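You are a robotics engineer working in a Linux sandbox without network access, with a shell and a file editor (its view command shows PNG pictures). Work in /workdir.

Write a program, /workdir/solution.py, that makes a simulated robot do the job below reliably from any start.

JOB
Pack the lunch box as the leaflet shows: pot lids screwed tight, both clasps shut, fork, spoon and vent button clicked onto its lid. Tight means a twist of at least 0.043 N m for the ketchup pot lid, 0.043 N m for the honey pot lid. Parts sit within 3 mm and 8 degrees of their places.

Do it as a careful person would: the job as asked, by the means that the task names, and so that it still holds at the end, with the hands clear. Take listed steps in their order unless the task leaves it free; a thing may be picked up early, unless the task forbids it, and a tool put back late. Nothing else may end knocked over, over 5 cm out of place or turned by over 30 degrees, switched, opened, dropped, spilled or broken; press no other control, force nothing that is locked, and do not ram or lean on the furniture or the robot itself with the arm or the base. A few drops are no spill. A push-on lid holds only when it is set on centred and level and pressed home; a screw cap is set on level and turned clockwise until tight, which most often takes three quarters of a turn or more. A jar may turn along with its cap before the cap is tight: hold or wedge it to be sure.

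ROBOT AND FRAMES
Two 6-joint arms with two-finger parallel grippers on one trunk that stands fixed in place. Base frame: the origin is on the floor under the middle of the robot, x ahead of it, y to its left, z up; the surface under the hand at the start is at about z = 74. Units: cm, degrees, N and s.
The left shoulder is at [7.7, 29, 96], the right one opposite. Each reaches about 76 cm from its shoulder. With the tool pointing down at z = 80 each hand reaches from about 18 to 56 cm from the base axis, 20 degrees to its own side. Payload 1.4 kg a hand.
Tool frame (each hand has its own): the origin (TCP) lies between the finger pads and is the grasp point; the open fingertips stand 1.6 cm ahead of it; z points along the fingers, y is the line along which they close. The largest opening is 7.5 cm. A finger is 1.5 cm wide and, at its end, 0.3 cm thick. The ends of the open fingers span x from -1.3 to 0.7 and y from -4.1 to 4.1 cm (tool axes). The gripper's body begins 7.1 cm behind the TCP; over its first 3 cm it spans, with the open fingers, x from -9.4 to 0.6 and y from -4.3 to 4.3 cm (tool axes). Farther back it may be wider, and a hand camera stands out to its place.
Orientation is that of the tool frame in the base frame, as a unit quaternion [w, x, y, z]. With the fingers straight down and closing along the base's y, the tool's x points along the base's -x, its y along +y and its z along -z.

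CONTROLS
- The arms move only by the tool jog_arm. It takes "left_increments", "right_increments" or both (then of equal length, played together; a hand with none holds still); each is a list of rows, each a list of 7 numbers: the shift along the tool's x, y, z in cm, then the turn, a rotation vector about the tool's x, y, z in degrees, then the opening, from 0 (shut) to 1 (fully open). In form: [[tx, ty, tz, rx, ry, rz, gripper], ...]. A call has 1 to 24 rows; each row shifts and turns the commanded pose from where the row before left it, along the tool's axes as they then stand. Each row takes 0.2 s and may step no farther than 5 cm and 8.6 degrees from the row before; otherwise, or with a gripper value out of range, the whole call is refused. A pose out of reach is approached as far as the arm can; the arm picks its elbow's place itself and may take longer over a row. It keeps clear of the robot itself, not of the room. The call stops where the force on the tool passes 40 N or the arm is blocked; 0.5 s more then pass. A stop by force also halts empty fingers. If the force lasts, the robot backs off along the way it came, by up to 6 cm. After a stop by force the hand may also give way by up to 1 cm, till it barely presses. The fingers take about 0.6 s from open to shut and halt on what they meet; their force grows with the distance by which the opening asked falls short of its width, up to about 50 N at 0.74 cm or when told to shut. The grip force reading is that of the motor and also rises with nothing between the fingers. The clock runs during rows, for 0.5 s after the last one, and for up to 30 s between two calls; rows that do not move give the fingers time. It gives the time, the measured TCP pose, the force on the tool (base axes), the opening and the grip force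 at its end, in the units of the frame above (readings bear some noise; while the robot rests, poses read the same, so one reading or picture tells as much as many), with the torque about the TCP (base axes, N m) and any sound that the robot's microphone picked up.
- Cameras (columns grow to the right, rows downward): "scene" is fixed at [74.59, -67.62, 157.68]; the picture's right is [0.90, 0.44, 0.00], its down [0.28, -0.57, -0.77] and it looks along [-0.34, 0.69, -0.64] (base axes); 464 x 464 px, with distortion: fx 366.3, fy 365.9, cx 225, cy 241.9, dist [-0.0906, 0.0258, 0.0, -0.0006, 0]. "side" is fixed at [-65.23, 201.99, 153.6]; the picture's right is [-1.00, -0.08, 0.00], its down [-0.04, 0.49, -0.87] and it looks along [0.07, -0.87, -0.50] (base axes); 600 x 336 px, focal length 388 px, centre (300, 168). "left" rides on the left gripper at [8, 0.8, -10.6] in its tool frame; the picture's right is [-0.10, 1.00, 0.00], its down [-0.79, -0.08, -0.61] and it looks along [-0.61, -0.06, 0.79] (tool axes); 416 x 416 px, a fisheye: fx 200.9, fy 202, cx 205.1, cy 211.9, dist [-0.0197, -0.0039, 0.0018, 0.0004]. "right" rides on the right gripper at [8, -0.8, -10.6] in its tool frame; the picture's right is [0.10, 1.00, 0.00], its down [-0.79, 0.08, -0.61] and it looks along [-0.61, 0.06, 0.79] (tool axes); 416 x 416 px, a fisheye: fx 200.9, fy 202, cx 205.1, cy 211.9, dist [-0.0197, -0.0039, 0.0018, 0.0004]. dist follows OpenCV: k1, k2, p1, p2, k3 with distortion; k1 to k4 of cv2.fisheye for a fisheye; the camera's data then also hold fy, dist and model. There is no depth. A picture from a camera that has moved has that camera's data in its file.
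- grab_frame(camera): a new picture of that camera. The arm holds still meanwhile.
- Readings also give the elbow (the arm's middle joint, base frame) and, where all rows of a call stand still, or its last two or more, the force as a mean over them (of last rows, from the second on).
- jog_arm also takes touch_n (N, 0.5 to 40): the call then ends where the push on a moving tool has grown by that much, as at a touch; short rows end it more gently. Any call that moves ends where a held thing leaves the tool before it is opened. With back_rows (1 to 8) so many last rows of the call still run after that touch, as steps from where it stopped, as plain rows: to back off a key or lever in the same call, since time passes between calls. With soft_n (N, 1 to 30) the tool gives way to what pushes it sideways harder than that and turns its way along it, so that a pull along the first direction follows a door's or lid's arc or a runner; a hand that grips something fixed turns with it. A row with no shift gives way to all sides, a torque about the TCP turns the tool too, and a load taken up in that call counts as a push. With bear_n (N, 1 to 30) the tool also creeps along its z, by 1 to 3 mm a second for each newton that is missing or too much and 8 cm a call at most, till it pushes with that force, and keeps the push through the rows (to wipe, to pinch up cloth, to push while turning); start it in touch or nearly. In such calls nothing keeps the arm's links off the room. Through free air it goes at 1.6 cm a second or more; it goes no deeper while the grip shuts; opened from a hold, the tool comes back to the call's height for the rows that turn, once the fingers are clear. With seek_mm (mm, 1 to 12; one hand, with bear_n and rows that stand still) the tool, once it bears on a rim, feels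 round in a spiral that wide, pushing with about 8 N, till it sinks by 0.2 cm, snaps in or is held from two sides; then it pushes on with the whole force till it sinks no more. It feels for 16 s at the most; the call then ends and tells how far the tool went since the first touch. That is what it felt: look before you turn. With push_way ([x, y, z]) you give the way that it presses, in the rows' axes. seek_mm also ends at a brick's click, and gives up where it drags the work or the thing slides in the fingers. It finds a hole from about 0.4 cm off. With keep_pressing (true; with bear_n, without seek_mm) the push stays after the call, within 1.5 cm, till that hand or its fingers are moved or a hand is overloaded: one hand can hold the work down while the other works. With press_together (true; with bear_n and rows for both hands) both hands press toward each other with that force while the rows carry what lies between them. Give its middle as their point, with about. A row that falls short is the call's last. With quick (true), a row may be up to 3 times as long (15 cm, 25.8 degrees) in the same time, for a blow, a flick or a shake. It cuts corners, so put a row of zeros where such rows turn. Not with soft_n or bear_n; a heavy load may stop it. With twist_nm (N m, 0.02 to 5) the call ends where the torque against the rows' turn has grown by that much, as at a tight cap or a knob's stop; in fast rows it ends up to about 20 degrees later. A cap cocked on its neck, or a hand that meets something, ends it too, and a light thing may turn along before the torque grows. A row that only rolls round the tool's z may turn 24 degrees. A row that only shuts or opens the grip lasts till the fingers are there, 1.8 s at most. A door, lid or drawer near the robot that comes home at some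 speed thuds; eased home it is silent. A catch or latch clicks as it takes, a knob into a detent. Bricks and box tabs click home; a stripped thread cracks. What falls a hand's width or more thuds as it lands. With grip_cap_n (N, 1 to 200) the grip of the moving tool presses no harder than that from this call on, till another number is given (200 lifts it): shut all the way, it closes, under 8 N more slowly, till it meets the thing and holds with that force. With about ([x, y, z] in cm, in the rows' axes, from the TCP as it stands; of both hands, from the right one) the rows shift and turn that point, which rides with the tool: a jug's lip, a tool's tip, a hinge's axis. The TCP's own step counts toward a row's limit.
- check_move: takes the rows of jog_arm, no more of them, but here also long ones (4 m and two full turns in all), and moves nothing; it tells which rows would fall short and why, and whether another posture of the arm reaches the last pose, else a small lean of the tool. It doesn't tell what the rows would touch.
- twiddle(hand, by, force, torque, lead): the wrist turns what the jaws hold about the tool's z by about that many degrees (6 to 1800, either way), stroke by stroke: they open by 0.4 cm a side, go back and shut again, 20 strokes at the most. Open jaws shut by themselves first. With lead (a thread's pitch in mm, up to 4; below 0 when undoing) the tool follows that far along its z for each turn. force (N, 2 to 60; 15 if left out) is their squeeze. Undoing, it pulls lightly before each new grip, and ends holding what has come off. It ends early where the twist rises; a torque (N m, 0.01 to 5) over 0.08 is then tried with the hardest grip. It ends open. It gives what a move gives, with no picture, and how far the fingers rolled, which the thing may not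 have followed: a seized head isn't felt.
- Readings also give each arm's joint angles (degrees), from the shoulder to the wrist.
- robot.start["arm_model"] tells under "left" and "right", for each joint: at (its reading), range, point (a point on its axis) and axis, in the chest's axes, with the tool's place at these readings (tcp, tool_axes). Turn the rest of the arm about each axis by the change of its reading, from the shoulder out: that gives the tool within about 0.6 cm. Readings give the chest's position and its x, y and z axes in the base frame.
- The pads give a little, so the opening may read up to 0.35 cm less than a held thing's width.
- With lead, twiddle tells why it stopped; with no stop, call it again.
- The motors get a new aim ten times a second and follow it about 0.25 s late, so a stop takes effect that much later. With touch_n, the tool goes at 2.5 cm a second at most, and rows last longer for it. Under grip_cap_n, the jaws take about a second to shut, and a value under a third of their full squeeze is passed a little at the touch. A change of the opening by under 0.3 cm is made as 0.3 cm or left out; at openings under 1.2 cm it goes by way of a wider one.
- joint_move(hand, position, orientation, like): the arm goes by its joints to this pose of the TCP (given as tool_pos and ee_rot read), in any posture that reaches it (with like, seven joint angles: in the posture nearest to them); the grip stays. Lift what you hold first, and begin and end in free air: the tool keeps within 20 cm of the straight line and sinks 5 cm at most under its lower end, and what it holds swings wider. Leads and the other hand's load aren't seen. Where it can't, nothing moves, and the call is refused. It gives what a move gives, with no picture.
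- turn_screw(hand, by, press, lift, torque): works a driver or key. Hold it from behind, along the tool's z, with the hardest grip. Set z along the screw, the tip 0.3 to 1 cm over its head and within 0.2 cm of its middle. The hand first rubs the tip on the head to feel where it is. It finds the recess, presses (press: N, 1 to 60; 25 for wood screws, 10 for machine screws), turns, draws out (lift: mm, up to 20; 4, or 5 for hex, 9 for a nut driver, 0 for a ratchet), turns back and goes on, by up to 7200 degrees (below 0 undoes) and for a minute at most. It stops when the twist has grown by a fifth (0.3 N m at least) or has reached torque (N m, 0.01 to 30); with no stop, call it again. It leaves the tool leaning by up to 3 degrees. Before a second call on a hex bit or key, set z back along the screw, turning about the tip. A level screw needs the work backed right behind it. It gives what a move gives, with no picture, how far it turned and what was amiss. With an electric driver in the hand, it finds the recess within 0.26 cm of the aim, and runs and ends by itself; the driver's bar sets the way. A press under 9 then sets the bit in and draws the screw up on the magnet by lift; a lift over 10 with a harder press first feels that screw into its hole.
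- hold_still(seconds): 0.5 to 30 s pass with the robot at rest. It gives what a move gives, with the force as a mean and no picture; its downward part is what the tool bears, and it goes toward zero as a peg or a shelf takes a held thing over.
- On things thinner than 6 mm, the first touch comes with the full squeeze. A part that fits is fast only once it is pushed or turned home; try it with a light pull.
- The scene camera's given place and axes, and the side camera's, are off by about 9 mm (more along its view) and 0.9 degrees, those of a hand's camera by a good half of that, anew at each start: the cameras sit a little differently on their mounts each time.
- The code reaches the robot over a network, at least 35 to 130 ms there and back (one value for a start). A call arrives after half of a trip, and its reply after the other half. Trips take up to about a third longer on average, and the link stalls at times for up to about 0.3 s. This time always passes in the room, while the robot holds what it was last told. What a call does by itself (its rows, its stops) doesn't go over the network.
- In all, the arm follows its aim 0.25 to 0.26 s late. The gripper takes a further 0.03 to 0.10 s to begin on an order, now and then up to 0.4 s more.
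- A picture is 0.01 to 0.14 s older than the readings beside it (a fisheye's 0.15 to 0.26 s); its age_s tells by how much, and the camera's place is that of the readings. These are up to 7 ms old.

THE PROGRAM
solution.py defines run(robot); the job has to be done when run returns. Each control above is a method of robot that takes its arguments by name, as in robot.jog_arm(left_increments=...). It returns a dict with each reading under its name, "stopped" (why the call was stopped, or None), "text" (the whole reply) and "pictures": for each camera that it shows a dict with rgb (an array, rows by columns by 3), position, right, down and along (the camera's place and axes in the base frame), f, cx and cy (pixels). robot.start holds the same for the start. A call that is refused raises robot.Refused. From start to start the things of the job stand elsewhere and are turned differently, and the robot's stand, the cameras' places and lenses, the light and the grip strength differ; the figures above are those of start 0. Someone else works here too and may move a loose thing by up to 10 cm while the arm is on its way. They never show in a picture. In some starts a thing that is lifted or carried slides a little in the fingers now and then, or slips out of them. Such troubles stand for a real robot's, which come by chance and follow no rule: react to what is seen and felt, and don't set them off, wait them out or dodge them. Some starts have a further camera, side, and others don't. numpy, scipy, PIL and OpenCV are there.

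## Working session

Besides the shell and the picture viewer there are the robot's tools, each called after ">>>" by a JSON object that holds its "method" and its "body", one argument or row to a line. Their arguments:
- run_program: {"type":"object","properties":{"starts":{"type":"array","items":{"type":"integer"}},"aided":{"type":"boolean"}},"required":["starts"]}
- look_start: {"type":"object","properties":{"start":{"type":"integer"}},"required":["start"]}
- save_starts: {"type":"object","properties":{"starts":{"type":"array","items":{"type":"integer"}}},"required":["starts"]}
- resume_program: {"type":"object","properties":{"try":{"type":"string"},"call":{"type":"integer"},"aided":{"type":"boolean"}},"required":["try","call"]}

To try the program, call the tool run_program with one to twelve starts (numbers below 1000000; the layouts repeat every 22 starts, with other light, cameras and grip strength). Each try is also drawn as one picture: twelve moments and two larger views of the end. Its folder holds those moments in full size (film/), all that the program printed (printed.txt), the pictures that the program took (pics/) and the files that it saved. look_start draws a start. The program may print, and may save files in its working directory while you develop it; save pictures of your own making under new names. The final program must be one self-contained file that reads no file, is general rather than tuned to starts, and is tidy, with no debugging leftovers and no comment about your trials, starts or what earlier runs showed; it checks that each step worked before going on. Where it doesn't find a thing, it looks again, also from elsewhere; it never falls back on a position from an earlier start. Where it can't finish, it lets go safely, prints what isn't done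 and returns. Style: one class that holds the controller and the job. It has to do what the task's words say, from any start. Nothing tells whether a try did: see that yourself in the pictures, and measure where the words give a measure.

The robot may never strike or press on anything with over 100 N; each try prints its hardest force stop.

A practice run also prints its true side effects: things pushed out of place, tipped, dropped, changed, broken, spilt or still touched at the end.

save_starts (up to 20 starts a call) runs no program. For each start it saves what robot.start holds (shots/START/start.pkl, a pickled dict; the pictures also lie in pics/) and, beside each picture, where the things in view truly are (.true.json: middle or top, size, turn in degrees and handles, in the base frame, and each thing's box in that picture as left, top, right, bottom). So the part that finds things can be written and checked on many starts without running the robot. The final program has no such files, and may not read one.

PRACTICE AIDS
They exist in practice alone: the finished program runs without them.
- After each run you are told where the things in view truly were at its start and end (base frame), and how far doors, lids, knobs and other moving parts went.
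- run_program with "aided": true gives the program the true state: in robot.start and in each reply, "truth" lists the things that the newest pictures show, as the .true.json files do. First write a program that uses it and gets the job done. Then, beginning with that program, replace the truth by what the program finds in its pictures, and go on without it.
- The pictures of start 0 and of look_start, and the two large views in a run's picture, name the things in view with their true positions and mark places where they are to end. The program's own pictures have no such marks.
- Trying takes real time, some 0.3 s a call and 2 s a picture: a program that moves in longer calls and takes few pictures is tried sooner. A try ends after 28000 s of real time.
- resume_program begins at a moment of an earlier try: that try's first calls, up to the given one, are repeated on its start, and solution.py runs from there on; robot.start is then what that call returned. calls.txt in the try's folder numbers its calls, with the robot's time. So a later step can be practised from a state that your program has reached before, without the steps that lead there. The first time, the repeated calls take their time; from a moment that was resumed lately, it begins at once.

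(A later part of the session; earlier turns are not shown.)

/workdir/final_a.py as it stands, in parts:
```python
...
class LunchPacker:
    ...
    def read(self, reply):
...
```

View /workdir/v/a.png

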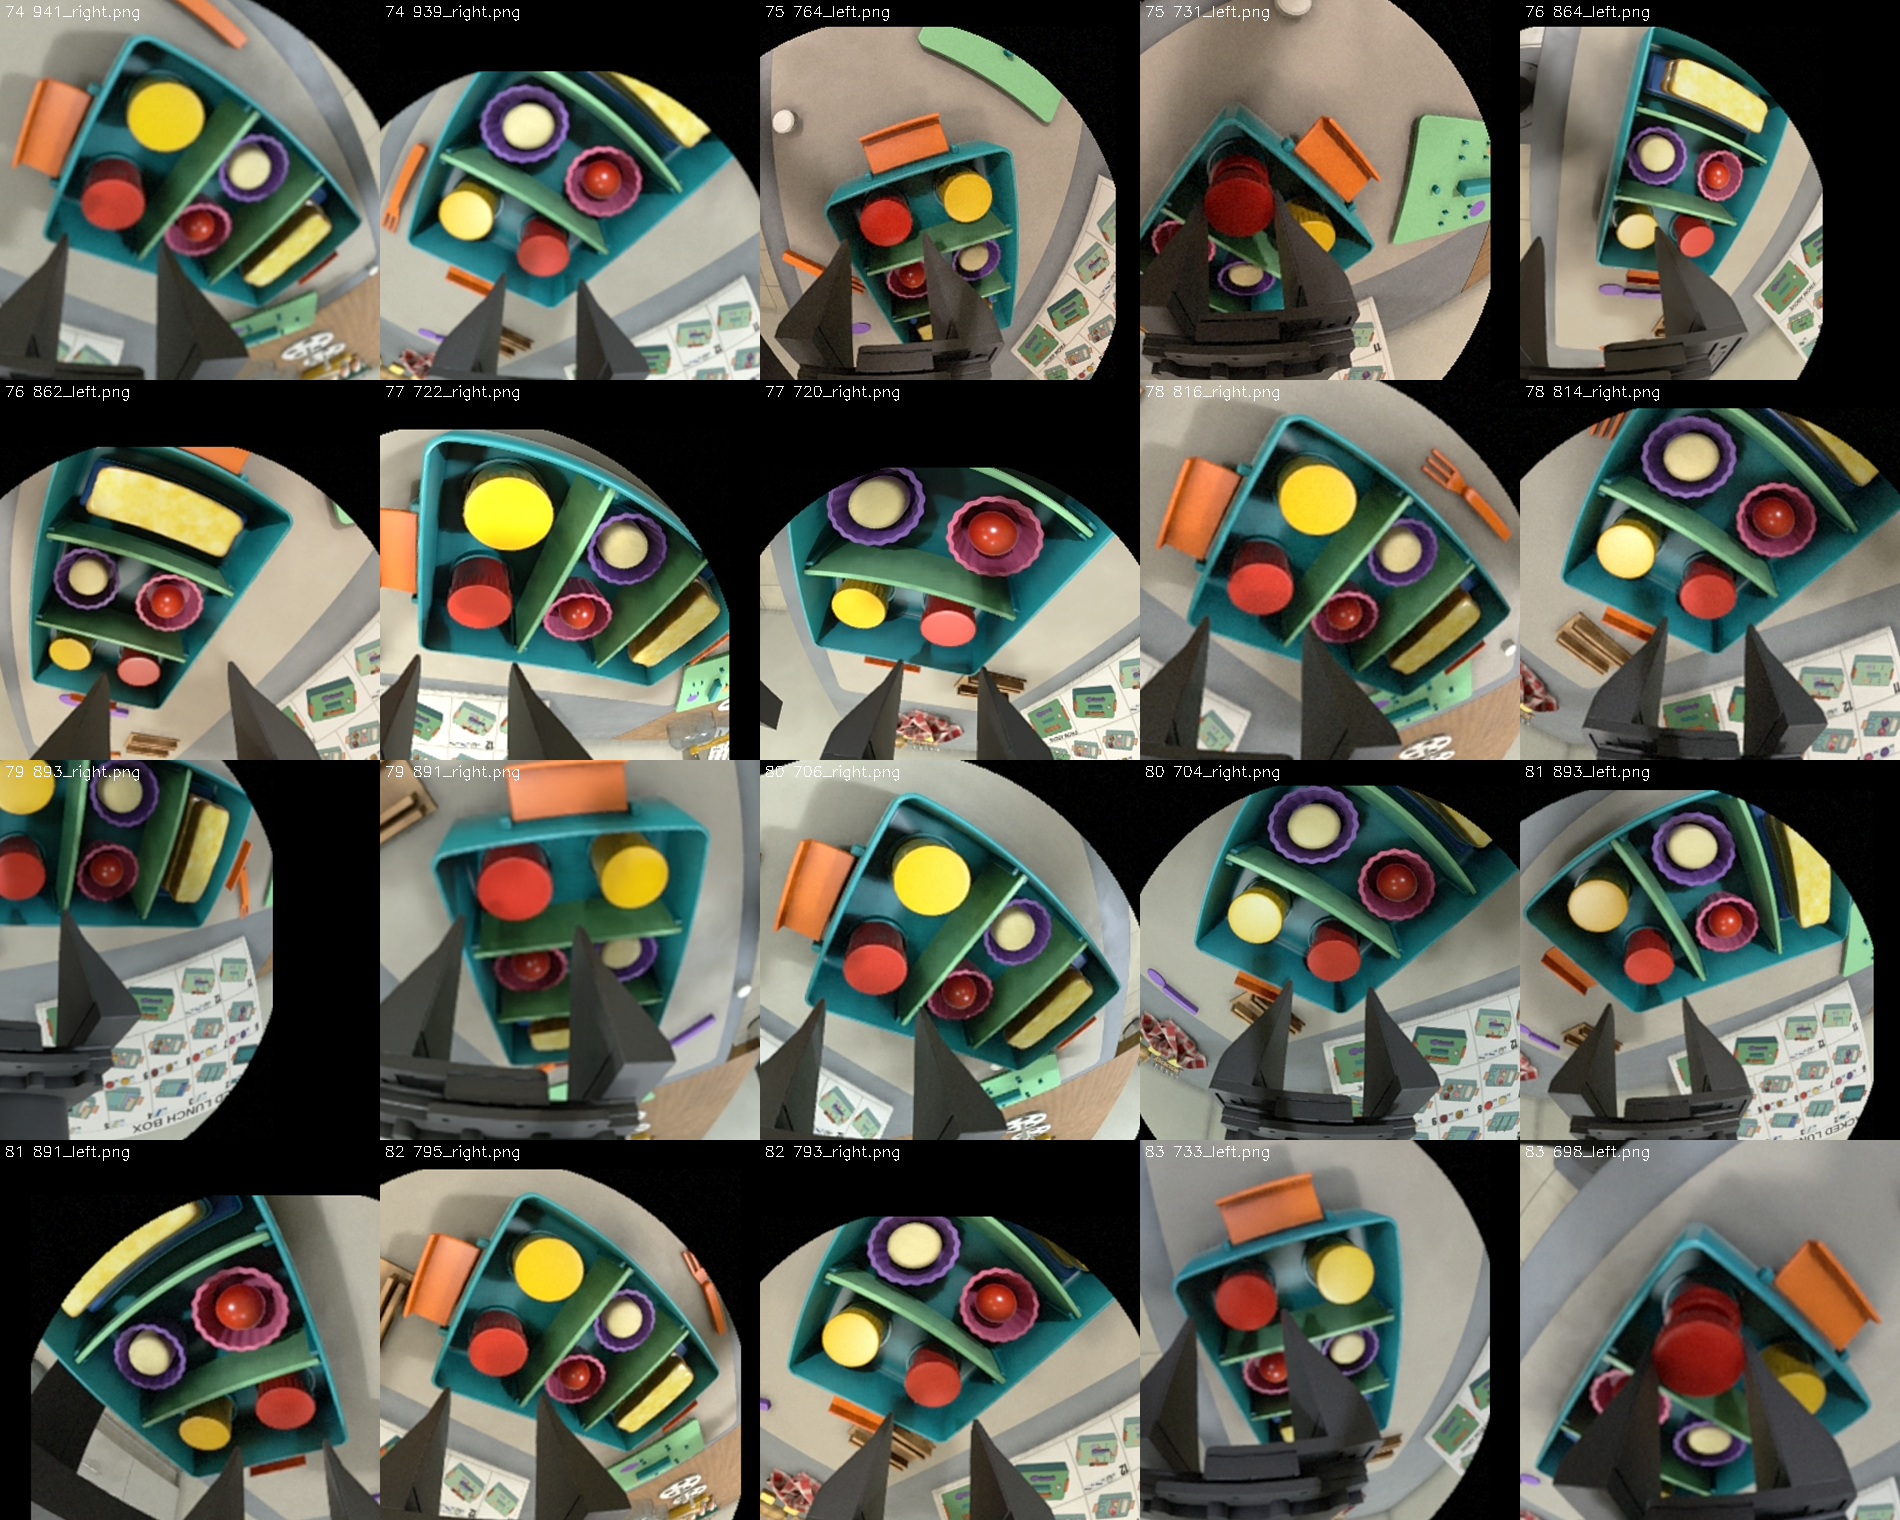

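```bash
cd /workdir && cmp solution.py final_a.py && echo same && wc -l solution.py && python3 -c "import ast;t=ast.parse(open('solution.py').read());print([n.name for n in t.body if isinstance(n,(ast.ClassDef,ast.FunctionDef))])" && grep -nE "open\(|truth|pickle|imwrite|np\.save|np\.load" solution.py | head; ls -d */ | head -30; ls -d */061* 2>/dev/null
```

```text
same
2286 solution.py
['rot', 'rotvec', 'pose', 'inv', 'carry', 'nudged', 'moved', 'turned', 'gap', 'increment', 'between', 'heading', 'lean', 'wrapped', 'norm', 'unit', 'tool_axes', 'chain', 'forward', 'inverse', 'allowed', 'jacobian', 'gravity_torques', 'shoulder_nudge', 'true_tool', 'rough_joints', 'true_joints', 'shifted_origin', 'error_slopes', 'solid', 'slab', 'lathe', 'entry', 'make_view', 'smoothed', 'channels', 'stretch', 'project', 'sight', 'sample', 'in_picture', 'ramp', 'tint', 'cell_places', 'unhidden', 'mapper', 'largest_patch', 'outline', 'find_edges', 'slopes', 'fit', 'rating', 'nominal_mount', 'gripper', 'gripper_points', 'pinching', 'block', 'disc', 'pot', 'cup', 'fork_head', 'clasp_frame', 'clasp', 'prism', 'kind', 'toppled', 'squashed', 'thing', 'step', 'holds', 'tipping', 'berth', 'own_body', 'footprint', 'carry_all', 'rounded_distance', 'beside', 'sole', 'candidates', 'overlaps', 'spacing', 'LunchPacker', 'run']
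ex/
pics/
runs/
shots/
src/
src_ctx10_start/
src_ctx11_start/
src_ctx12_start/
src_ctx13_start/
src_ctx14_start/
src_ctx15_start/
src_ctx16_start/
src_ctx17_start/
src_ctx8_start/
src_ctx9_start/
start0/
v/
runs/061_start74
runs/061_start75
runs/061_start76
runs/061_start77
runs/061_start78
runs/061_start79
runs/061_start80
runs/061_start81
runs/061_start82
runs/061_start83
```

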